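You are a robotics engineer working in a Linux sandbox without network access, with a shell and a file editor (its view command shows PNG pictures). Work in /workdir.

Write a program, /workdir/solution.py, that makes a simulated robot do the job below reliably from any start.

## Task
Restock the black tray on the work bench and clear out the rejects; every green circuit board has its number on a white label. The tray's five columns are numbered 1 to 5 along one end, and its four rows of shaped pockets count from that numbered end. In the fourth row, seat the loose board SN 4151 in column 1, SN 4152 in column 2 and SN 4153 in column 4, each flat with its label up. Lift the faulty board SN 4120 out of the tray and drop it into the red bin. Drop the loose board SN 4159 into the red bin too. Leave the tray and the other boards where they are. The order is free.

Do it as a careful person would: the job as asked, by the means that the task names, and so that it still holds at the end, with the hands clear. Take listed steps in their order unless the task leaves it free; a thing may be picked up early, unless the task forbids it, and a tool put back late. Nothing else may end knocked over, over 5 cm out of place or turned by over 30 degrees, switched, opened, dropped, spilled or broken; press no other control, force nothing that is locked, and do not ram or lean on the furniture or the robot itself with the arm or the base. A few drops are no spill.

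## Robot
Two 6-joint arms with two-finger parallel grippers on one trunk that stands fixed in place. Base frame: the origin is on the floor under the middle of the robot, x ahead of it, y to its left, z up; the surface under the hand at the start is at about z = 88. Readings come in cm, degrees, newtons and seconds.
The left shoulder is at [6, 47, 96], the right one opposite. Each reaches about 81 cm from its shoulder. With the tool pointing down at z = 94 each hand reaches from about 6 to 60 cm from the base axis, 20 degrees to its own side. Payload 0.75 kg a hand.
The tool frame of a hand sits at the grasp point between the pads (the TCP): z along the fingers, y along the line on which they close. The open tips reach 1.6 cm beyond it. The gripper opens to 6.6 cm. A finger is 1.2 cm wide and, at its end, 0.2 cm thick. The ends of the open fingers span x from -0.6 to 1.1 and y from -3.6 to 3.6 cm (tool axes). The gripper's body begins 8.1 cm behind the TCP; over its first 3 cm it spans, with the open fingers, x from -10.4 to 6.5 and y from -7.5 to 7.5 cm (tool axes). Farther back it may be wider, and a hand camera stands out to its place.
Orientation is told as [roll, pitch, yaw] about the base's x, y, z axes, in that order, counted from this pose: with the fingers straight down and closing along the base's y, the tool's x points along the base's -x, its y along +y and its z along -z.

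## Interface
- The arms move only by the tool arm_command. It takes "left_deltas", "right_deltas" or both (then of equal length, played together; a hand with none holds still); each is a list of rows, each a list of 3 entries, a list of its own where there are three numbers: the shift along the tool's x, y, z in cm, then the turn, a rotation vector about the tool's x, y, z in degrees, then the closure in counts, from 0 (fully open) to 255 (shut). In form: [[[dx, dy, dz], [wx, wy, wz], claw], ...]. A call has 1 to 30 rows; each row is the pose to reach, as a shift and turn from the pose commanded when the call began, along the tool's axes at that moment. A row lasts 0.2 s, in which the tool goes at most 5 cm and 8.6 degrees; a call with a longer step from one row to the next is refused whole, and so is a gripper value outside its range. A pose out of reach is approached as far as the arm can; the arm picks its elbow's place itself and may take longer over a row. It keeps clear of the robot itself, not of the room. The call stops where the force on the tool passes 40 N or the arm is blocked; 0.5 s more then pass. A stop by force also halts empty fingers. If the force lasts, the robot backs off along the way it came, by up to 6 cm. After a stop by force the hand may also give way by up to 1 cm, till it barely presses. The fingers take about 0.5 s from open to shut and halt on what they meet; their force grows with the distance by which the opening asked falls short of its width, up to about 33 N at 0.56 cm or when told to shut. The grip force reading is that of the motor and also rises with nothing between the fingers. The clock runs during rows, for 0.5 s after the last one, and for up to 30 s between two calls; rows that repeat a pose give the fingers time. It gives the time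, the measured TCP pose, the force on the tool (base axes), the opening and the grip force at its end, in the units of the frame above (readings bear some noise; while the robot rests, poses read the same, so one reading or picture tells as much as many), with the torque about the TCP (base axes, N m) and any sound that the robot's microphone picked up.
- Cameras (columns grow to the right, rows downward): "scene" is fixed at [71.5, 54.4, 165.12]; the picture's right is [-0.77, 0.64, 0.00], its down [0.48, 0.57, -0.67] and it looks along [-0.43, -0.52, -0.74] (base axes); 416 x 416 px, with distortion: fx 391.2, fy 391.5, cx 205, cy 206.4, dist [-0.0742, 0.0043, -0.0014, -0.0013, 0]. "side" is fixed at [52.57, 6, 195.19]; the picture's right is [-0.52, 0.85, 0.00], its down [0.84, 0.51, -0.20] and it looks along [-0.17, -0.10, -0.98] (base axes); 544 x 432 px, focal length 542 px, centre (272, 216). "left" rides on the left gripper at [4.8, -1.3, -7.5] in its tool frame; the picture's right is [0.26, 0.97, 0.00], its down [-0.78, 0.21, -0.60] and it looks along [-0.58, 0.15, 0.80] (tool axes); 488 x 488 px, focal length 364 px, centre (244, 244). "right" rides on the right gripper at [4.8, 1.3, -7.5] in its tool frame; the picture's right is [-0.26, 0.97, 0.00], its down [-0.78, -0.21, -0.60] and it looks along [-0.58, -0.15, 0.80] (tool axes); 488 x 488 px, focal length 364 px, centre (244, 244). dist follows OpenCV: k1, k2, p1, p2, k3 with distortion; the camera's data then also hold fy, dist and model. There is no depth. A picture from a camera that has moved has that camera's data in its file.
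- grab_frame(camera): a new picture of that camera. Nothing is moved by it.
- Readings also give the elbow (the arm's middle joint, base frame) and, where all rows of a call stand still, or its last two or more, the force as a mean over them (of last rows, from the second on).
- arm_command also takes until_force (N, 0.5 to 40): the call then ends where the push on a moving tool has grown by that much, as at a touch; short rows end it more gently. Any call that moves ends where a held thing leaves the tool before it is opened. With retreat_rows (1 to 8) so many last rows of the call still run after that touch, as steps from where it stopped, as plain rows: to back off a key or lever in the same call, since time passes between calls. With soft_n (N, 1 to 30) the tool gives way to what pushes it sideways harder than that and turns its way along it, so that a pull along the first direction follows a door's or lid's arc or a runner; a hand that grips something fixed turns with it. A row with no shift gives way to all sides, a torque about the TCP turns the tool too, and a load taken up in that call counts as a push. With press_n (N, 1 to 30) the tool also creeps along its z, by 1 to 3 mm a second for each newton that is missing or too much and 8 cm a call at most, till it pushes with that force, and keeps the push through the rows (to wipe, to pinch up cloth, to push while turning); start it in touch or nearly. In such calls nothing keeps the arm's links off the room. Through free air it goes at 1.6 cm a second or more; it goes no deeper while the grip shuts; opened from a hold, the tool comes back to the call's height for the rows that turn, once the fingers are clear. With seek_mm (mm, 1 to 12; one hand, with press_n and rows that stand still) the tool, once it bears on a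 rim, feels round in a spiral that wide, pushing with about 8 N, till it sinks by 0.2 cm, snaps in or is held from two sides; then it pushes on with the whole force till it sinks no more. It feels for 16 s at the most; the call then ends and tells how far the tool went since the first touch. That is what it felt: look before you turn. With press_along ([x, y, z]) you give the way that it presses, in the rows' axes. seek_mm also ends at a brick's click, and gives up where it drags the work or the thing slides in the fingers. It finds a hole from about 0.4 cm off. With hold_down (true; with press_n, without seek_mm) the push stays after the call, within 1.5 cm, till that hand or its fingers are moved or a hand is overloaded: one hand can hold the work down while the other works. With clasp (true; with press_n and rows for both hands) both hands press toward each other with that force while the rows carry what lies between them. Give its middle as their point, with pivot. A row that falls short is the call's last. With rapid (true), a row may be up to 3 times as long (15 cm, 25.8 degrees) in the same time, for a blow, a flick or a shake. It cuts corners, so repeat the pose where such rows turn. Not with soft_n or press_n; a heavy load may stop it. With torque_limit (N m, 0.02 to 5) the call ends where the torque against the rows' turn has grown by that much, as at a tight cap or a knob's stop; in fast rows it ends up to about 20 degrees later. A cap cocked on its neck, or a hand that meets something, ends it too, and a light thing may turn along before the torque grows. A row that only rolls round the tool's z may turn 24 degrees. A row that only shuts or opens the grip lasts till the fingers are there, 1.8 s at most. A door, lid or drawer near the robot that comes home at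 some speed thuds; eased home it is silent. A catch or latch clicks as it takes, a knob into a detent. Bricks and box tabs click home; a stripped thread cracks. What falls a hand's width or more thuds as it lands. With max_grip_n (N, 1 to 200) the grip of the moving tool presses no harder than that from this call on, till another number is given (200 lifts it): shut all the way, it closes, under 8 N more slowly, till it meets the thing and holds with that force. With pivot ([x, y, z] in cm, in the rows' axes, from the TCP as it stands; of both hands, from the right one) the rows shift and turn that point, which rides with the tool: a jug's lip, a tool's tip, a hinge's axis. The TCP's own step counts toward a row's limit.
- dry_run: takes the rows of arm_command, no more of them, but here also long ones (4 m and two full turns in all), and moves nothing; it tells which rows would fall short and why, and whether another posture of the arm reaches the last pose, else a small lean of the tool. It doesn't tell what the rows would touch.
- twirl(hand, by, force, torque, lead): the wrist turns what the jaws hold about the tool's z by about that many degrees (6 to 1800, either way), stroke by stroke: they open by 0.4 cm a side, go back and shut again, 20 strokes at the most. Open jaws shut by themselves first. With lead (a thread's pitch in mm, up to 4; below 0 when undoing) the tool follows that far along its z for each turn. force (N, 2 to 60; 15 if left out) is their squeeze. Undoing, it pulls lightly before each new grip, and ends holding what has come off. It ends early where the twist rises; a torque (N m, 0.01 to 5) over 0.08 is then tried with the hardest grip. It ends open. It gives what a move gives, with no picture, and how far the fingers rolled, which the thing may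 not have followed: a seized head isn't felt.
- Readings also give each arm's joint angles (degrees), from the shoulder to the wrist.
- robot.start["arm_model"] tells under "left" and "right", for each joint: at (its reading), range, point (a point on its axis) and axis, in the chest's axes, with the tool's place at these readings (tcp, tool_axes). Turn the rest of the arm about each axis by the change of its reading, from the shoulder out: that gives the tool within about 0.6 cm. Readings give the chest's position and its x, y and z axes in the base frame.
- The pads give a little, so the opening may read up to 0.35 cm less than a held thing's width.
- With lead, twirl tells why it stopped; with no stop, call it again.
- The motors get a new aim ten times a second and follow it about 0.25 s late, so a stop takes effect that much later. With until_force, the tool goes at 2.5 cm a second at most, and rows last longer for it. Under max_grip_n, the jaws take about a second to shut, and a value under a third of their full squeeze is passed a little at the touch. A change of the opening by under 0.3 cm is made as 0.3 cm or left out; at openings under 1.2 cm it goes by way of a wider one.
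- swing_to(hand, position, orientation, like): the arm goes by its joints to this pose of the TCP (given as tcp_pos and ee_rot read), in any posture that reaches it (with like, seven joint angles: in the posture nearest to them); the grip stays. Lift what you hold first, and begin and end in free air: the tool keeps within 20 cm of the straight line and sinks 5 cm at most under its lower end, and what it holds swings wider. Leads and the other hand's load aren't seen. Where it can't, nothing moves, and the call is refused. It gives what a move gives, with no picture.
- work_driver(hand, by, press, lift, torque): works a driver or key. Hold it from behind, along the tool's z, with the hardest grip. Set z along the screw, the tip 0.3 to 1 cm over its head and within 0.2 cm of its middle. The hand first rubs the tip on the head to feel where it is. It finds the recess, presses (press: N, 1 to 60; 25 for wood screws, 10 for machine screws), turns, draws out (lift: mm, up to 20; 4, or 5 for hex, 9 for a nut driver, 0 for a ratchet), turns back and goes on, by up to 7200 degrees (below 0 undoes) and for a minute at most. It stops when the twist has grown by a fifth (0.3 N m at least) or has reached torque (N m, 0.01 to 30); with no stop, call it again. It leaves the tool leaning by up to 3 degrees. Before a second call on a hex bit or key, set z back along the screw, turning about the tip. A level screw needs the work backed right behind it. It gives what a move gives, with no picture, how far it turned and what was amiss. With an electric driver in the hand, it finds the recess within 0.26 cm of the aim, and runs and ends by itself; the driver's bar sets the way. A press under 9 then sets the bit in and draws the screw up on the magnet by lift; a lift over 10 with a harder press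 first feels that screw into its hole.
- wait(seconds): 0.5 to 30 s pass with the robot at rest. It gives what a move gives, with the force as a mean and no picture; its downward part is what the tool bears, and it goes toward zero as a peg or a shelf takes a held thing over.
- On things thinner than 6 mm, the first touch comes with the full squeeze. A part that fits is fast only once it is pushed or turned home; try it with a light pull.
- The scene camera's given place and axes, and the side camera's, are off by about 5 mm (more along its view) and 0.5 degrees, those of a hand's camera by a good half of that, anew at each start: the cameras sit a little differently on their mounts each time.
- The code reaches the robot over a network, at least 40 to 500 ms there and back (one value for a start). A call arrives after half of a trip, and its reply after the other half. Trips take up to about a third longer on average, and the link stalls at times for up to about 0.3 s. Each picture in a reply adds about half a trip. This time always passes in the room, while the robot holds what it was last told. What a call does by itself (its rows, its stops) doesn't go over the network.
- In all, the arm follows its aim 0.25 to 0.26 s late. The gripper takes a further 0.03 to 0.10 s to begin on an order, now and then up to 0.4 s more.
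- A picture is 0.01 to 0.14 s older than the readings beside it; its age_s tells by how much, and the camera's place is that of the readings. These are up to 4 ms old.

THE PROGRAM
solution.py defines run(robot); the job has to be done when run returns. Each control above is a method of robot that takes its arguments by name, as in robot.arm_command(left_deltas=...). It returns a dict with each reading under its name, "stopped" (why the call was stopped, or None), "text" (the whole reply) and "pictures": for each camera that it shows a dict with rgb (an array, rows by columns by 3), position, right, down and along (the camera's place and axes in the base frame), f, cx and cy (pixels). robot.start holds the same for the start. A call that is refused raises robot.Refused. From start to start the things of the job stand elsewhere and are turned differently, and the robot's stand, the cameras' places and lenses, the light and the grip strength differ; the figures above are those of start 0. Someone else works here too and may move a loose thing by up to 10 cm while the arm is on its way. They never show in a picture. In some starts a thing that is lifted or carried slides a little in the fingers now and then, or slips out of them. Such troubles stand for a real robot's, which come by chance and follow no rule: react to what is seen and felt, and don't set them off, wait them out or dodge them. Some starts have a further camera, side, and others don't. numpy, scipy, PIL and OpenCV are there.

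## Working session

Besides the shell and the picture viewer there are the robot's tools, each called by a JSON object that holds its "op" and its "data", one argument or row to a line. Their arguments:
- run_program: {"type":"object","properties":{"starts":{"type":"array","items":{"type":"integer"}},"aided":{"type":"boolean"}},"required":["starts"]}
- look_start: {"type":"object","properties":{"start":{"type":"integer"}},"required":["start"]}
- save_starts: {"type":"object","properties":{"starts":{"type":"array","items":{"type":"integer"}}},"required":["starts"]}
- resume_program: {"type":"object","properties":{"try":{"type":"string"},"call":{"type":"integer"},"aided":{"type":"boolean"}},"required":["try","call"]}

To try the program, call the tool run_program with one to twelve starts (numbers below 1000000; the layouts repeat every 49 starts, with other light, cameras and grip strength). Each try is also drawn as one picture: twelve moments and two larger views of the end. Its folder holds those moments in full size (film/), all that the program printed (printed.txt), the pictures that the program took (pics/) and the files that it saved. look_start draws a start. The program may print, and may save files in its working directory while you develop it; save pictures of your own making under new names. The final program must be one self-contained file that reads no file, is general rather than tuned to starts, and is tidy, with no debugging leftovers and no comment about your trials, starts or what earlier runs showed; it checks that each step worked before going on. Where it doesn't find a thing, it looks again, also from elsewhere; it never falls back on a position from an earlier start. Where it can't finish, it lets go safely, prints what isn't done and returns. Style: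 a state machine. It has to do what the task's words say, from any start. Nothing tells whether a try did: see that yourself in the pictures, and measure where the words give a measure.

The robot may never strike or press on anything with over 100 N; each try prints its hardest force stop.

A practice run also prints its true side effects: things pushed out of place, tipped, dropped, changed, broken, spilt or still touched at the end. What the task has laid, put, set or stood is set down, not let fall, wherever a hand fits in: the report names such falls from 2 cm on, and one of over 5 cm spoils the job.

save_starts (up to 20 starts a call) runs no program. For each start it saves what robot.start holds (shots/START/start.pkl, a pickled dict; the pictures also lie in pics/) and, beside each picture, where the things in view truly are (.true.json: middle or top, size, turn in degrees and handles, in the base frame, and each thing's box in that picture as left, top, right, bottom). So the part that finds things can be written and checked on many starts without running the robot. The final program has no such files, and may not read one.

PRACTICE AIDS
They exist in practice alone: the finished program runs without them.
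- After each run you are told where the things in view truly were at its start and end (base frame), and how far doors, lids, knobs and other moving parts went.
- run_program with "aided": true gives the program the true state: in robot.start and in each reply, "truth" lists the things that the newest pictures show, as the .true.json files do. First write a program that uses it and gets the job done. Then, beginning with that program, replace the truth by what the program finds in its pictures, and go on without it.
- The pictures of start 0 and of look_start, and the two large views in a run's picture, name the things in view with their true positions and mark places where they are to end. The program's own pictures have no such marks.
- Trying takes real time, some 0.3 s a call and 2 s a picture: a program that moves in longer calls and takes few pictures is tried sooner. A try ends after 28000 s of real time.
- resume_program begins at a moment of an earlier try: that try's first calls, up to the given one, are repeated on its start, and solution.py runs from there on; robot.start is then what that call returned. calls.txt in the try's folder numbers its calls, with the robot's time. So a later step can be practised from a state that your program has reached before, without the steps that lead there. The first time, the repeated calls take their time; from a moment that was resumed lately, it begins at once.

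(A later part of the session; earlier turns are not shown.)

```bash
cd /workdir && cat src/65_grip.py src/45_bin.py
```

```text
# ---------------------------------------------------------------- grips

# A way to hold a board. Its frame, given in the board's, has the fingertips in its origin, the hand on its z and the
# fingers on its y. The cost tells how much worse than the best way it is.
Way = namedtuple('Way', 'frame width cost')
Grip = namedtuple('Grip', 'cost arm way tool opening')


def both_ways(point, roll, yaw, width, costs):
    return [Way(pose(turn((roll, 0, 0)) @ turn((0, 0, yaw + 180 * k)), point), width, cost) for k, cost in enumerate(costs)]


WAYS = [*both_ways((-3.415, -0.92, 0.45), 0, -90, 1.71, (0, 7)),       # across the connector
        *both_ways((-3.415, -0.92, 0.45), 0, 0, 3.57, (9, 10)),        # along the connector
        *both_ways((2.6, -1.8, 0.4), 0, -83, 2.6, (30, 37)),           # by the two capacitors
        *both_ways((-2.9, -0.95, 0.4), 180, 0, 3.9, (0, 0)),           # from the back: by the edges at the narrow end,
        *both_ways((2.7, 0, 0.4), 180, 0, 5.8, (3, 3)),                # at the wide end,
        *both_ways((1.6, 2.25, 0.4), 180, 90, 6.0, (10, 10))]          # and along the wide part
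RELEASE_GAP = 0.22
# A grip's shape: lean, tip, the two fingers' gaps and their rise. What is best, how much a change counts, and the limits.
SHAPE, SHAPE_SCALE = np.array([0, 0, 0.6, 0.6, 0]), np.array([18, 7, 0.25, 0.25, 0.1])
SHAPE_LIMITS = [(-42, 35), (-15, 15), (0.15, 0.7), (0.15, 0.7), (-0.1, 0.35)]
# Room from the walls and from what lies beneath, the height of the gripper's body, and reach to spare.
ROOM_WANTED, ROOM_NEEDED = np.array([1.0, 0.0, 8.0, 0.3]), np.array([-0.2, -0.2, 4.8, -0.6])
ROOM_SCALE = np.array([0.25, 0.06, 1.5, 0.25])


def grip_pose(way, shape, skew=0):
    """The tool's pose in the frame of a board that it takes in this way, and the opening for that.

    The fingers lean along their faces and stay so in the grip; the skew and half the tip vanish as they close."""
    lean, tip, *gaps, rise = shape
    R = downward(lean, 0) @ turn((tip, 0, 0)) @ turn((0, 0, skew))
    across = box_corners(-0.7, 0.7, -way.width / 2, way.width / 2, 0, 0.75) @ R[:, 1]
    low, high = across.min() - gaps[0], across.max() + gaps[1]
    return way.frame @ pose(R, R @ ((0, (low + high) / 2, 0) - TIP) + (0, 0, rise)), high - low


def backed(T, distance):
    """A board's pose, shifted along the normal of its upper side."""
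    return T @ flat(0, 0, -distance if upturned(T) else distance, 0)


def room(scene, arm, tool, opening):
    points = apply(tool, hand_points(opening))
    heights = points[:, 2] - scene.bench
    return np.array([scene.wall_room(points), min(insert_distance(apply(inv(scene.tray), points)), 4 * heights.min() + 1),
                     heights[:len(BODY)].min(), REACH - arm.stretch(raised(tool, 2.5))])


def shape_grip(scene, arm, way, board, target):
    """The best grip of this way on a board at this pose that also suits its pose at the target (if any); or None."""
    def poses(shape, skew=0):
        tool, opening = grip_pose(way, shape, skew)
        needed = [(board @ tool, opening)]
        if slope_of(board) > 8:
            needed.append((backed(board, 2.8) @ tool, opening))
        if target is not None:
            held = grip_pose(way, (shape[0], 0.45 * shape[1], 0, 0, shape[4]))[0]
            needed.append((raised(target, 1.2) @ held, way.width + 2 * RELEASE_GAP))
        return needed

    def cost(shape):
        tool, opening = grip_pose(way, shape)
        tips = apply(inv(way.frame) @ tool, [finger_points(opening, side, FINGER_CORNERS[:4]) for side in (-1, 1)])[..., 2]
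        excess = np.r_[(0.21 - shape[2:4]) / 0.03, (-0.3 - tips.min()) / 0.05, (tips.mean(axis=1).max() - 0.3) / 0.05,
                       (opening - FULL_OPENING) / 0.03,
                       np.ravel([(ROOM_WANTED - room(scene, arm, *needed)) / ROOM_SCALE for needed in poses(shape)])]
        faults = np.r_[(shape - SHAPE) / SHAPE_SCALE, np.maximum(excess, 0)]
        return way.cost + faults @ faults
    shape = SHAPE
    for size in (1, -0.5):
        simplex = shape - size * np.vstack([np.zeros(5), np.diag(SHAPE_SCALE * (1, -1, 1, 1, -1))])
        shape = minimize(cost, shape, method='Nelder-Mead', bounds=SHAPE_LIMITS,
                         options={'initial_simplex': simplex, 'xatol': 0.5, 'fatol': 0.03, 'maxfev': 200}).x
    for skew in (0, 6, -6, 12, -12):        # helps where the last joint is at its end
        if all(width < FULL_OPENING + 0.05 and np.all(room(scene, arm, T, width) > ROOM_NEEDED) and arm.solve(T) is not None
               for T, width in poses(shape, skew)):
            return Grip(cost(shape) + (skew / 7) ** 2, arm, way, *grip_pose(way, shape, skew))
    return None


def plan_grip(scene, arms, board, target, failures):
    """The best grip of any of these arms, or None. Ways that have failed count as worse."""
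    best = None
    for way, arm in itertools.product(WAYS, arms):
        penalty = sum(12 * (failed.width == way.width) + 6 * (failed is way) for failed in failures)
        possible = all(upturned(way.frame) == upturned(T) and arm.stretch(T @ grip_pose(way, SHAPE)[0]) < REACH + 14
                       for T in (board, target) if T is not None)
        if possible and (best is None or way.cost + penalty < best.cost):
            grip = shape_grip(scene, arm, way, board, target)
            if grip and (best is None or grip.cost + penalty < best.cost):
                best = grip._replace(cost=grip.cost + penalty)
    return best


# ---------------------------------------------------------------- where a held board goes

def holding(arm, load, place):
    """The tool's pose that holds a board over this level pose, with that side up which faces the hand.

    The board is as level as the arm allows, and nothing is lower than the place."""
    tool = place @ pose(turn((0 if upturned(load) else 180, 0, 0))) @ inv(load)
    R = turn(righting(tool) * max(0, 1 - 28 / (np.linalg.norm(righting(tool)) + 1e-6))) @ tool[:3, :3]
    tool = arm.within_reach(pose(R, place[:3, 3] - R @ load[:3, 3]))
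    return raised(tool, place[2, 3] - apply(tool, np.vstack([apply(load, BOARD_BOX), hand_points(4)]))[:, 2].min())


def place_in_bin(scene, arm, load, opening):
    """The tool's pose that holds a board low in the middle of the bin, with room for this opening; or None."""
    points = apply(inv(load), hand_points(opening)[len(BODY):])
    points = np.vstack([BOARD_BOX, points[np.abs(points[:, 2]) < 3.5]])
    middle = (points.min(axis=0) + points.max(axis=0)) / 2 * (1, 1 if upturned(load) else -1, 0)
    options = []
    for yaw, height in itertools.product((0, 180, 12, -12, 168, 192), (2.4, 3.4, 4.4, 5.4)):
        tool = holding(arm, load, scene.bin @ flat(0, 0, height, yaw) @ pose(None, -middle))
        joints, slope = arm.solve(tool), slope_of(tool @ load)
        if joints is not None and slope < 35:
            lacking = max(0.7 - scene.wall_room(apply(tool, hand_points(opening))), 0)
            options.append((abs(joints[5] - arm.joints[5]) + 8 * slope + 200 * bool(yaw % 180) + 100 * height + 1000 * lacking, tool))
    return min(options, key=lambda option: option[0])[1] if options else None


def place_aside(scene, arm, spots):
    """The tool's pose that lays its board on one of these spots of the bench, as far from other things as can be; or None."""
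    others = [board.place for board in scene.boards if not (board.missing or scene.pocket_of(board) or scene.in_bin(board))]
    options = []
    for spot, yaw in itertools.product(spots, range(-150, 181, 30)):
        tool = holding(arm, arm.load, flat(*spot, scene.bench + 0.1, yaw))
        free = min([scene.wall_room(apply(tool @ arm.load, BOARD_EDGES[0])), 5] + [level_distance(p, spot) - 7 for p in others])
        if free > 0.3 and np.all(room(scene, arm, tool, FULL_OPENING)[:3] > (0.5, 0, 4.8)) and arm.solve(tool) is not None:
            options.append((abs(yaw) / 150 + slope_of(tool @ arm.load) / 10 - free, tool))
    return min(options, key=lambda option: option[0])[1] if options else None


def turning_path(scene, arm):
    """Poses of the tool that turn a board label up between the fingers, and its pose in the tool after that; or None.

    The board hangs by its edges. Its far end catches inside the tray's wall, and the hand goes over the wall and down."""
    far = max(apply(inv(arm.way.frame), BOARD_CORNERS)[:, 0], key=abs)
    x, _, z = (arm.load @ arm.way.frame)[:3, 0] * np.sign(far)
    hang = wrap(math.degrees(math.atan2(z, -np.sign(far) * x)) - 90) + 90
    lean = max(40 - hang, 0)
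    wall = scene.tray @ flat(-14, arm.side * TRAY_INNER[1], TRAY_RIM, arm.side * 90)
    path = []
    for share in np.linspace(0, 1, 25):
        angle = (1 - share) * (hang + lean) + share * 178
        caught = np.interp(angle, (40, 90, 180), (1.5, 2.2, 1.5))
        along = turn((0, angle, 0)) @ (-1, 0, 0)
        pivot = abs(far) * along - caught * (along if angle > 90 else np.array([0, 0, 1]))
        R = turn((0, (1 - share) * lean, 0)) @ downward(0, 180 * (far < 0))
        path.append(wall @ pose(R, pivot - R @ PIVOT))
    path.insert(0, pose(None, -wall[:3, 0]) @ path[0])
    if lean > 50 or any(arm.solve(T) is None for T in path[::5]):
        return None
    return path, swung(arm.load, np.sign(far) * (178 - hang))
# ---------------------------------------------------------------- the bin
# Bin frame: origin in the middle of its foot, x along its long side.

BIN_OUTER, BIN_INNER, BIN_HEIGHT = (8.0, 5.75), (7.4, 5.15), 6.0
BIN_BOX = box_corners(-BIN_OUTER[0], BIN_OUTER[0], -BIN_OUTER[1], BIN_OUTER[1], 0, BIN_HEIGHT)
BIN_STEPS = np.vstack([np.zeros(3), np.diag([1, 1, 8]), -np.diag([1, 1, 8])])      # in x, y and yaw


def red_on_level(view, grid, z):
    """What a picture shows of a level plane, apart from what boards hide, and which of that is red."""
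    r, g, b = cv2.split(blur(view.rgb, 1))
    red = r - np.maximum(g, b) > 0.2 * (r + 30)
    boards = cv2.dilate(cv2.morphologyEx(view.green, cv2.MORPH_CLOSE, square(25)), square(7))
    T = inv(view.camera) @ flat(0, 0, z, 0)
    ahead = T[2, 0] * grid.x + T[2, 1] * grid.y + T[2, 3] > 3
    return [view.rectify(view.clear * mask, T, grid, cv2.INTER_NEAREST) * ahead for mask in (red | (boards == 0), red)]


def red_patch(views, z):
    """The middle of the largest red patch in these pictures, if it is large enough to be part of the bin."""
    x, y = views[-1].camera[:2, 3]
    grid = Grid(x - 45, x + 45, y - 45, y + 45, 2)
    red = np.max([red_on_level(view, grid, z)[1] for view in views], axis=0)
    _, labels = cv2.connectedComponents(cv2.dilate(red, square(7)))
    patch = (labels == np.bincount(labels[red > 0], minlength=1).argmax()) & (red > 0)
    return (grid.x[patch].mean(), grid.y[patch].mean()) if patch.sum() > 30 * grid.per_cm ** 2 else None


class BinEvidence:
    """What some pictures show of red things round a place, in the plane of the bin's rim."""

    def __init__(self, views, bench, middle):
        self.bench = bench
        self.grid = Grid(middle[0] - 17, middle[0] + 17, middle[1] - 17, middle[1] + 17, 4)
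        self.layers = [(view.camera[:3, 3], *red_on_level(view, self.grid, bench + BIN_HEIGHT)) for view in views]
        self.red_area = sum(red.sum() for _, _, red in self.layers) / self.grid.per_cm ** 2

    def mismatch(self, place):
        """The area that is red outside the outline of a bin at this x, y and yaw, or not red just inside it."""
        P = apply(flat(place[0], place[1], self.bench, place[2]), BIN_BOX)
        count = 0
        for eye, seen, red in self.layers:
            outline = np.zeros_like(red)
            fill_hull(outline, self.grid.pixels(eye + (P - eye) * (eye[2] - P[:, 2].max()) / (eye[2] - P[:, 2:])), 1)
            border = outline - cv2.erode(outline, square(13))
            count += cv2.countNonZero(red & (1 - outline) | border & (seen - red))
        return count / self.grid.per_cm ** 2

    def climb(self, place):
        for size in (1, 0.5, 0.25, 0.12):
            for _ in range(10):
                step = min(size * BIN_STEPS, key=lambda step: self.mismatch(place + step))
                place = place + step
                if not step.any():
                    break
        return place


def find_bin(views, bench):
    """The pose (base frame) of the red bin and whether the pictures leave no doubt about it; None without a bin."""
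    middle = red_patch(views, bench + BIN_HEIGHT)
    if middle is None:
        return None
    evidence = BinEvidence(views, bench, middle)
    places = [evidence.climb(np.array([*middle, yaw])) for yaw in range(0, 180, 30)]
    best = min(places, key=evidence.mismatch)
    rivals = [best + step for step in BIN_STEPS[1:]]
    rivals += [p for p in places if level_distance(p, best) > 1.2 or abs(wrap(2 * (p[2] - best[2]))) > 20]
    least = evidence.mismatch(best)
    return flat(best[0], best[1], bench, best[2]), least < 0.12 * evidence.red_area and min(map(evidence.mismatch, rivals)) > least + 4


def bin_is_at(view, T):
    """Whether a picture shows the bin at this pose (base frame)."""
    evidence = BinEvidence([view], T[2, 3], T[:2, 3])
    return evidence.red_area > 8 and evidence.mismatch((*T[:2, 3], yaw_of(T))) < 4 + 0.15 * evidence.red_area
```

```bash
cd /workdir && cat src/70_job.py
```

```text
# ---------------------------------------------------------------- views

# Rays of a hand's camera that pass the fingers, and that also pass a held board.
ABOVE_FINGERS, BESIDE_LOAD = (0, -0.38, 1), (-0.3, -0.45, 1)
# Poses that show the fingers against the bench: x, y on the arm's own side, pitch, and yaw toward that side.
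BACKDROPS = [(32, 42, 0, 0), (30, 44, 20, 35), (25, 48, 20, 0), (34, 36, 20, -35), (36, 52, 10, 60), (24, 36, 10, -20)]
# Views of the tray that calibrate an arm: x and height in the tray's frame, pitch and yaw.
TRAY_VIEWS = [(-18, 14, 28, 0), (-18, 12, 15, -45), (-19, 10, 0, -90), (-14, 16, 22, -80), (-22, 20, 12, 15),
              (-20, 16, 20, -25), (-16, 13, 10, -65), (-22, 12, 10, 0)]
# Places from which the bench is searched, in the tray's frame, on each arm's side.
LOOKOUTS = [(-16, 30), (-16, 43), (-4, 34), (-28, 34), (-20, 9), (-4, 9), (-4, 50), (-28, 52), (-36, 10)]
# Views round the place where a board was last: shift in x and y, and yaw.
TRAIL = [(0, 0, -90), (0, 0, 0), (0, 0, 70), (0, 9, -90), (0, -9, -90), (9, 0, 0), (-9, 0, 0)]


def viewpoint(arm, point, z, yaw, slant):
    """A pose of the tool whose camera, at the height z, sees the point well; or as near to that as can be."""
    ray = ABOVE_FINGERS if arm.load is None else BESIDE_LOAD
    for pitch in (20, 10, 0):
        R = downward(pitch - slant, yaw)
        for _ in range(4):
            sight = R @ arm.mount[:3, :3] @ ray
            position = point + sight * (z - point[2]) / min(sight[2], -0.5) - R @ arm.mount[:3, 3]
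            out = (position - arm.shoulder) * (1, 1, 0)
            position += out * (np.clip(np.linalg.norm(out), 22, 62) / np.linalg.norm(out) - 1)
            T = arm.aloft(pose(R, position))
            R = T[:3, :3]
        if arm.solve(T) is not None:
            break
    return T


# ---------------------------------------------------------------- the job

MAX_TRIES, MAX_VISITS, MAX_MISHAPS, MAX_SETBACKS = 10, 3, 3, 30
NEARBY, STEEP = 14.0, 25.0


class Order:
    def __init__(self, number, from_tray, destination):
        self.number, self.from_tray, self.destination = number, from_tray, destination
        self.done = self.reviewed = False
        self.board = self.home = self.lost_at = None
        self.tries, self.failures = 0, []

    def __str__(self):
        if self.destination == BIN:
            return f'SN {self.number} into the bin'
        return f'SN {self.number} into row {self.destination[0]}, column {self.destination[1]}'


class Job:
    """The state machine: each state is a method that returns the next one."""

    def __init__(self, robot):
        self.arms = [Arm(robot, 'left'), Arm(robot, 'right')]
        self.scene = Scene(robot, self.arms)
        self.orders = [Order(*order) for order in ORDERS]
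        self.arm = self.order = self.board = self.grip = None
        self.direct = False                     # whether the grip suits the board's destination
        self.taken_from, self.spots = None, []  # where the held board lay, and where boards have lain on the bench
        self.back_in_bin = False                # whether a board is known to lie in the bin with its label down
        self.preview = None                     # the tray as it was seen from above the pocket
        self.lookouts = []                      # views still to be taken of the whole bench,
        self.trail, self.trail_at = [], None    # and round the place where a board was lost
        self.setbacks, self.mishaps, self.calibrated = 0, 0, False

    def run(self):
        state = self.make_room
        while state:
            try:
                state = state()
            except Setback as setback:
                print(f'Setback in {state.__name__}: {setback}')
                self.setbacks += 1
                state = self.recover if self.setbacks < MAX_SETBACKS + 5 else None
        undone = [str(order) for order in self.orders if not order.done]
        print('Not done: ' + '; '.join(undone) if undone else 'The job is done.')

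    # -- helpers

    def park(self, arm):
        arm.travel(pose(downward(0, 0), (32, arm.side * 42, BENCH + 23)))

    def use(self, arm):
        """Makes this arm the working one; the other gets out of its way. Both keep above all known boards."""
        tops = [apply(board.pose, BOARD_BOX)[:, 2].max() for board in self.scene.boards if not board.missing]
        for each in self.arms:
            each.cruise = max([CRUISE - 2] + tops) + 2
        if self.arm not in (None, arm):
            self.park(self.arm)
        self.arm = arm
        return arm

    def nearest_arm(self, point):
        return min(self.arms, key=lambda arm: np.linalg.norm(arm.shoulder - point))

    def look_from(self, arm, T):
        self.use(arm).travel(T)
        return self.scene.look(arm)

    def look_at(self, arm, point, z, yaw, slant=0):
        """A picture of this point from the height z, with the fingers out of the way if they are empty."""
        self.use(arm).rise()
        if arm.load is None:
            arm.set_opening(FULL_OPENING)
        return self.look_from(arm, viewpoint(arm, point, z, yaw, slant))

    def survey(self, point, yaw, height=33):
        """Looks down at this point from high up, with the nearer arm, and takes in all that is there."""
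        arm = self.nearest_arm(point)
        self.scene.scan(arm, self.look_at(arm, point, self.scene.bench + height, yaw))

    def measure_bin(self, arm, yaw=0):
        """Looks at the bin from more and more sides until its pose is certain."""
        scene, views = self.scene, []
        for offset, height in ((0, 32), (-90, 32), (70, 32), (-45, 37)):
            views.append(self.look_at(arm, scene.bin[:3, 3] + (0, 0, BIN_HEIGHT), scene.bench + height, yaw + offset))
            if scene.spot_bin(views):
                return True
        return False

    def start_trail(self, point):
        self.trail_at = np.array([point[0], point[1], self.scene.bench + 3])
        self.trail = list(TRAIL)

    def lose(self, point):
        """The board has left the fingers above this point; what lay round there has to be seen anew."""
        scene, self.arm.load = self.scene, None
        scene.boards = [board for board in scene.boards if level_distance(board.place, point) > NEARBY]
        self.order.lost_at = point
        self.start_trail(point)

    def open_orders(self):
        return [order for order in self.orders if not order.done and order.tries < MAX_TRIES]

    def seat_of(self, order):
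        return None if order.destination == BIN else self.scene.tray @ seat(*order.destination)

    # -- states: getting ready

    def make_room(self):
        for arm in self.arms:
            arm.set_opening(FULL_OPENING)
            self.park(arm)
        return self.check_cameras

    def check_cameras(self):
        """Finds each camera's place on its hand."""
        for arm in self.arms:
            for x, y, pitch, yaw in BACKDROPS:
                if arm in self.scene.open_views:
                    arm.travel(pose(downward(pitch, arm.side * yaw), (x, arm.side * y, BENCH + 23)))
                    self.scene.look(arm)
        return self.locate_tray

    def locate_tray(self):
        for x, y, yaw in itertools.product((32, 42), (10, -10, 25, -25), (0, -40)):
            arm = self.arms[y < 0]
            view = self.look_from(arm, pose(downward(10, yaw), (x, y, BENCH + 27)))
            self.scene.search_tray(arm, view, self.scene.search(view))
            if self.scene.tray_seen:
                return self.calibrate
        print('The tray was not found.')
        return self.finish

    def calibrate(self):
        """Shows the tray to each arm in several postures, then looks over both sides of the bench."""
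        scene = self.scene
        for arm in sorted(self.arms, key=lambda arm: arm is not self.arm):
            for x, height, pitch, yaw in TRAY_VIEWS:
                T = pose(downward(pitch, yaw), apply(scene.tray, (x, 3 + 9 * arm.side, height)))
                if sum(fix.arm is arm for fix in scene.tray_fixes) < 5 and arm.solve_about(T) is not None:
                    view = self.look_from(arm, T)
                    if not scene.tray_seen:
                        scene.search_tray(arm, view, scene.search(view))
                    if scene.tray_seen:
                        scene.tray_fixes.append(scene.tray_fix)
                        scene.calibrate()
            if sum(fix.arm is arm for fix in scene.tray_fixes) < 3 and self.setbacks < 3:
                raise Setback(f'the {arm.name} camera saw too little of the tray')
        self.calibrated = True
        self.lookouts = [(apply(scene.tray, (x, side * y, 0)), yaw)
                         for yaw in (0, -50) for x, y in LOOKOUTS for side in (1, -1)]
        side = self.arm.side
        for y in (33 * side, -33 * side, -11 * side):
            self.survey(apply(scene.tray, (-14, y, 0)), 0)
        return self.choose

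    # -- states: finding the next board

    def urgency(self, board, orders):
        """How soon this board deserves a close look (least first); None if it doesn't."""
        scene, place = self.scene, board.place
        if board.visits >= MAX_VISITS or board.number not in [None] + [order.number for order in orders]:
            return None
        pocket = scene.pocket_of(board)
        if self.back_in_bin and upturned(board.pose) and scene.in_bin(board):
            return None
        if self.trail:
            away = level_distance(place, self.trail_at)
            skip = board.missing or board.visits or away > NEARBY or pocket and self.trail == TRAIL[1:]
            return None if skip else away + NEARBY * scene.covered(board)
        if board.number is None and not any(o.lost_at is not None and level_distance(o.lost_at, place) < NEARBY for o in orders):
            if scene.in_bin(board) or pocket and not any(order.from_tray or pocket == order.destination for order in orders):
                return None
        arm = self.nearest_arm(place)
        # Loose boards nearer to the tray go first, so that none is carried over another.
        rank = 100 + level_distance(place, arm.shoulder) if pocket else abs(apply(inv(scene.tray), place)[1])
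        return rank + 60 * (arm is not self.arm) + 150 * (board.missing or scene.covered(board))

    def choose(self):
        scene, orders = self.scene, self.open_orders()
        if not orders:
            return self.review
        if not scene.bin_sure and self.lookouts and not self.trail:
            return self.search
        ranked = [(urgency, board) for board in scene.boards if (urgency := self.urgency(board, orders)) is not None]
        if ranked and self.trail != TRAIL:
            self.board = min(ranked, key=lambda entry: entry[0])[1]
            return self.inspect
        return self.seek if self.trail else self.search if self.lookouts else self.review

    def seek(self):
        """Looks round the place where a board was lost."""
        x, y, yaw = self.trail.pop(0)
        self.survey(self.trail_at + (x, y, 0), yaw, 28)
        return self.choose

    def search(self):
        """Looks over another part of the bench, or again at a bin that was seen only in part."""
        scene = self.scene
        if scene.bin is not None and not scene.bin_sure:
            if self.measure_bin(self.nearest_arm(scene.bin[:3, 3])):
                return self.choose
            scene.bin = None
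        self.survey(*self.lookouts.pop(0))
        return self.choose

    def inspect(self):
        """Reads the board's label from above, or from the side that a leaning board faces."""
        scene, board = self.scene, self.board
        arm = self.use(self.nearest_arm(board.place))
        yaw, slant = yaw_of(board.pose) - 90, 0
        if slope_of(board.pose) > STEEP:
            x, y, _ = board.place - backed(board.pose, 1)[:3, 3]
            yaw, slant = math.degrees(math.atan2(y, x)), min(slope_of(board.pose), 45)
        board.visits += 1
        view = self.look_at(arm, board.place, arm.cruise + 10.3, yaw + (0, 30, -30)[board.visits - 1], slant)
        if scene.watch(arm, view, board):
            return self.peer if board.number is None and tilt_of(board.pose) < STEEP else self.assign
        board.missing = True
        scene.scan(arm, view)
        for order in self.orders:
            if order.board is board:
                order.lost_at = board.place
        if board.missing and board.visits == 1 and not self.trail:
            self.start_trail(board.place)
        return self.choose

    def peer(self):
        """Reads a label from close by, with the fingers nearly shut and beside it."""
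        scene, arm, board = self.scene, self.arm, self.board
        for yaw in sorted(range(-180, 180, 30), key=abs):
            R = downward(0, yaw_of(board.pose) + 180 + yaw)
            T = arm.within_reach(pose(R, apply(board.pose, LABEL) + (0, 0, 3.5) - R @ (TIP + (2.8, 0, 0))))
            if np.all(room(scene, arm, T, 1.5)[:3] > (1.5, 1.5, 8)) and arm.solve(T) is not None:
                arm.set_opening(1.5)
                if scene.watch(arm, self.look_from(arm, T), board):
                    arm.move(T, 0.6)
                    scene.watch(arm, scene.look(arm), board)
                    arm.rise()
                break
        return self.assign

    def assign(self):
        """Takes up the order that this board belongs to. One that has tipped over and hides its label is a lost one."""
        scene, board, orders = self.scene, self.board, self.open_orders()
        if board.number is None and tilt_of(board.pose) > STEEP:
            orders = [order for order in orders if order.lost_at is not None]
        else:
            orders = [order for order in orders if order.number == board.number]
        if not orders:
            return self.choose
        order = self.order = min(orders, key=lambda order: order.destination == BIN)
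        order.board, order.from_tray, board.visits, self.trail = board, False, 0, []
        if board.number is not None:
            order.lost_at = None
        scene.boards = [other for other in scene.boards if other.number != order.number and other is not board] + [board]
        order.done = scene.in_bin(board) if order.destination == BIN else scene.seated(board, order.destination)
        self.back_in_bin |= order.done and upturned(board.pose)
        return self.choose if order.done else self.prepare

    # -- states: picking

    def prepare(self):
        """Looks at the board's destination while the hand is still empty, and chooses the arm and the grip."""
        scene, order = self.scene, self.order
        order.tries += 1
        if order.home is None:
            order.home = self.board.place
        if order.destination == BIN:
            seen_with_board = scene.tray_fix
            if scene.bin is None or not self.measure_bin(self.nearest_arm(scene.bin[:3, 3])):
                raise Setback('the bin is not in sight')
            scene.tray_fix = seen_with_board
            self.grip = next((grip for grip in self.free_grips(scene.bin[:3, 3])
                              if place_in_bin(scene, grip.arm, inv(grip.tool), grip.opening) is not None), None)
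        else:
            self.grip = plan_grip(scene, self.arms, self.board.pose, self.seat_of(order), order.failures)
        self.direct = self.grip is not None
        self.grip = self.grip or next(self.free_grips(order.home), None)
        if self.grip is None:
            order.tries += 2
            raise Setback('the fingers have no room at the board')
        if self.direct and order.destination != BIN:
            self.view_pocket(self.grip.arm, self.grip.tool)
            view = self.look_from(self.arm, self.seat_of(order) @ self.grip.tool)
            self.preview = scene.tray_fix
            if scene.pocket_of(self.board) != order.destination and level_distance(self.board.place, self.seat_of(order)[:3, 3]) > 9:
                if view.green_area(self.seat_of(order), 4.2, 2.5) > 5:
                    scene.scan(self.arm, view)
                    raise Setback('the pocket is not empty')
        return self.approach

    def free_grips(self, point):
        """Each arm's best grip with no regard to a pocket; first that of the arm nearer to this point."""
        for arm in sorted(self.arms, key=lambda arm: arm is not self.nearest_arm(point)):
            yield from filter(None, [plan_grip(self.scene, [arm], self.board.pose, None, self.order.failures)])

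    def view_pocket(self, arm, hold):
        """Measures the tray from above the order's pocket; `hold` is the tool's pose in the board's frame."""
        for height, offset in ((13, 0), (17, 25), (21, -25)):
            target = self.seat_of(self.order)
            view = self.look_at(arm, target[:3, 3], CRUISE + height, yaw_of(target @ hold) + 180 + offset)
            if not self.scene.tray_seen:
                self.scene.search_tray(arm, view, self.scene.search(view))
            if self.scene.tray_seen:
                return
        raise Setback('the pocket is not in sight')

    def approach(self):
        """Brings the fingers over the board, which may not be in full view from up there."""
        scene, board, planned = self.scene, self.board, self.board.pose
        arm = self.use(self.grip.arm)
        arm.set_opening(FULL_OPENING)
        view = self.look_from(arm, backed(planned, 2.8) @ self.grip.tool)
        gone = not scene.watch(arm, view, board) and scene.finder.share(view, view.clear, inv(view.camera) @ planned) > 0.55
        if gone or np.any(np.greater(gap(planned, board.pose), (1.2, 9))):
            raise Setback('the board is no longer where it was')
        if scene.tray_seen:
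            self.grip = shape_grip(scene, arm, self.grip.way, board.pose, self.seat_of(self.order) if self.direct else None) or self.grip
        arm.set_opening(self.grip.opening)
        return self.take

    def take(self):
        """Lowers the fingers to the grip, checking by eye at each stage, and closes them."""
        scene, arm, board, order, grip = self.scene, self.arm, self.board, self.order, self.grip
        planned = board.pose
        order.failures.append(grip.way)
        for distance, tolerance in ((2.8, 0.5), (1.1, 0.16), (0, 0.2)):
            for attempt in range(5):
                arm.settle(backed(board.pose, distance) @ grip.tool, TIP, tolerance / 2)
                if not scene.watch(arm, scene.look(arm), board) or np.any(np.greater(gap(planned, board.pose), (1.2, 10))):
                    if distance > 1:
                        order.failures.pop()
                    raise Setback('the board has moved')
                error = arm.miss(arm.within_reach(backed(board.pose, distance) @ grip.tool, FULL_REACH), TIP)[0]
                if arm.touching and (distance or np.linalg.norm(error) > 0.35):
                    raise Setback('a finger has met something')
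                if arm.touching or np.linalg.norm(error) < tolerance * (1 + 0.25 * attempt):
                    break
            else:
                raise Setback('the fingers do not get to the grip')
        if board.number != order.number and (board.number is not None or order.lost_at is None):
            raise Setback('the label reads differently from close by')
        arm.set_opening(0)
        if abs(arm.opening - grip.way.width) > 0.5:
            raise Setback(f'the fingers closed to {arm.opening} cm')
        order.failures.pop()
        scene.boards.remove(board)
        arm.load, arm.way = inv(arm.tool) @ board.pose, grip.way
        self.taken_from, self.mishaps = board.pose, 0
        if board.place[2] < scene.bench + 2 and not scene.in_bin(board):
            self.spots.append(board.place[:2])
        return self.lift

    def lift(self):
        arm = self.arm
        arm.move(raised(arm.tool, 2), 0.3)
        self.scene.look(arm)
        if self.direct:
            return self.carry_to_bin if self.order.destination == BIN else self.carry_to_pocket
        return self.turn_over if upturned(arm.way.frame) and tilt_of(arm.load) < 145 else self.lay_aside

    # -- states: changing the grip

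    def turn_over(self):
        """Turns a board that has landed on its face label up again."""
        scene, arm = self.scene, self.arm
        for stage in (self.use(arm).travel, lambda T: arm.settle(T, PIVOT, 0.25)):
            plan = turning_path(scene, arm)
            if plan is None:
                return self.lay_aside
            path, load = plan
            stage(path[0])
            scene.look(arm)
        arm.trace(path[1:], 0.4)
        arm.load = load
        arm.rise()
        scene.look(arm)
        if tilt_of(arm.load) < 145:
            raise Setback('the board has not turned over')
        return self.lay_aside

    def lay_aside(self):
        """Sets the board down where it can be taken anew, or else where it lay; if that keeps failing, lets it go."""
        arm = self.arm
        if self.mishaps <= MAX_MISHAPS + 1:
            goal = place_aside(self.scene, arm, self.spots)
            if goal is None:
                lowest = apply(self.taken_from, BOARD_BOX)[:, 2].min()
                goal = holding(arm, arm.load, flat(*self.taken_from[:2, 3], lowest + 0.3, yaw_of(self.taken_from)))
            self.use(arm).travel(goal)
            arm.settle(raised(goal, 1.6), arm.load[:3, 3], 0.2)
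            arm.move(raised(arm.tool, -1.5), 0.3)
        self.let_go(0.4)
        return self.choose if self.setbacks < MAX_SETBACKS else self.finish

    # -- states: seating

    def carry_to_pocket(self):
        scene, arm = self.scene, self.arm
        if self.mishaps:
            self.view_pocket(arm, inv(arm.load))
        else:
            scene.tray_fix = self.preview
        self.use(arm).travel(self.seat_of(self.order) @ inv(arm.load))
        scene.look(arm)
        return self.line_up

    def load_errors(self, target):
        """How far the held board's corners are from those of a board at this pose, along its axes."""
        return apply(inv(target) @ self.arm.tool @ self.arm.load, BOARD_CORNERS) - BOARD_CORNERS

    def aim(self, height):
        """The pose for the held board at this height over its seat; it leaves the outer finger a little more room."""
        return self.seat_of(self.order) @ flat(0.08, 0, height, 0)

    def line_up(self):
        """Brings the board level and in line with the pocket's rim, just above it."""
        arm = self.arm
        for height, sideways, upright, tolerance in ((3.2, 0.5, 0.6, 0.3), (1.75, 0.1, 0.35, 0.08)):
            for attempt in range(6):
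                arm.settle(self.aim(height) @ inv(arm.load), arm.load[:3, 3], tolerance)
                self.scene.look(arm)
                errors = np.abs(self.load_errors(self.aim(height)))
                if errors[:, :2].max() < sideways + 0.02 * attempt and errors[:, 2].max() < upright + 0.05 * attempt:
                    break
            else:
                raise Setback('the board does not line up with the pocket')
        return self.insert

    def insert(self):
        """Lowers the board into the pocket, as far as the fingers have room."""
        scene, arm, opening = self.scene, self.arm, self.arm.way.width + 2 * RELEASE_GAP
        for lowest in np.arange(0, 0.95, 0.1):
            if np.all(room(scene, arm, self.aim(lowest) @ inv(arm.load), opening) > ROOM_NEEDED - (0, 0, 1, 1)):
                break
        else:
            self.mishaps = MAX_MISHAPS
            raise Setback('the board is held in a way that does not suit the pocket')
        errors, R = self.load_errors(self.aim(0)), (self.aim(0) @ inv(arm.load))[:3, :3]
        for height in (max(0.55, lowest), lowest, lowest):
            if errors[:, 2].min() > height + 0.25:
                arm.settle(pose(R, self.aim(height)[:3, 3] - R @ arm.load[:3, 3]), arm.load[:3, 3], 0.2)
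                scene.look(arm)
                errors = self.load_errors(self.aim(0))
                if np.abs(errors[:, :2]).max() > 0.5 or np.ptp(errors[:, 2]) > 0.8:
                    raise Setback('the board has met the rim of the pocket')
        if errors[:, 2].min() > lowest + 0.45:
            raise Setback('the board does not go into the pocket')
        return self.release

    def let_go(self, gap_each_side):
        """Opens the fingers a little and lifts them clear."""
        arm = self.arm
        self.board.fix = Fix(arm, arm.joints, inv(arm.mount) @ arm.load)
        self.scene.boards.append(self.board)
        arm.load = None
        arm.set_opening(self.arm.way.width + 2 * gap_each_side)
        arm.move(raised(arm.tool, 2), 0.3)
        arm.rise()

    def release(self):
        scene, arm = self.scene, self.arm
        self.let_go(RELEASE_GAP)
        if not scene.watch(arm, scene.look(arm), self.board) or not scene.seated(self.board, self.order.destination):
            raise Setback('the board is not seen to be seated')
        self.order.done = True
        return self.choose

    # -- states: discarding

    def place_in_bin(self):
        goal = place_in_bin(self.scene, self.arm, self.arm.load, self.arm.way.width + 1)
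        if goal is None:
            raise Setback('the bin is out of reach')
        return goal

    def carry_to_bin(self):
        scene, arm = self.scene, self.arm
        if not bin_is_at(self.look_from(arm, self.place_in_bin()), scene.bin):
            if not self.measure_bin(arm, yaw_of(arm.tool) + 180):
                raise Setback('the bin is not in sight')
            arm.travel(self.place_in_bin())
        return self.drop

    def drop(self):
        scene, arm = self.scene, self.arm
        arm.settle(self.place_in_bin(), TIP, 0.5)
        self.let_go(0.5)
        scene.boards.remove(self.board)
        if scene.look(arm).green_area(raised(scene.bin, 1), *BIN_INNER) < 8:
            self.lose(scene.bin[:3, 3])
            raise Setback('the board is not seen in the bin')
        self.order.done = True
        self.back_in_bin |= upturned(self.board.pose)
        return self.choose

    # -- states: trouble and the end

    def recover(self):
        arm = self.arm
        if arm is None:
            return self.make_room if self.setbacks < 3 else None
        if arm.load is not None and arm.opening < EMPTY:
            self.lose(apply(arm.tool, arm.load[:3, 3]))
        if arm.load is not None:
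            self.mishaps += 1
            return self.lift if self.mishaps < MAX_MISHAPS and self.setbacks < MAX_SETBACKS else self.lay_aside
        if arm.claw == 255:
            arm.set_opening(max(arm.opening + 0.6, 2.2))
        arm.move(arm.within_reach(raised(arm.tool, 3)), 0.5)
        arm.rise()
        if self.setbacks >= MAX_SETBACKS:
            return self.finish
        return self.choose if self.calibrated else self.locate_tray

    def review(self):
        """Looks once more at each seated board."""
        for order in self.orders:
            if order.done and order.destination != BIN and not order.reviewed and order.tries < MAX_TRIES:
                order.done, order.reviewed, self.board = False, True, order.board
                return self.inspect
        return self.finish

    def finish(self):
        if self.arm:
            self.park(self.arm)
        return None


def run(robot):
    Job(robot).run()
```

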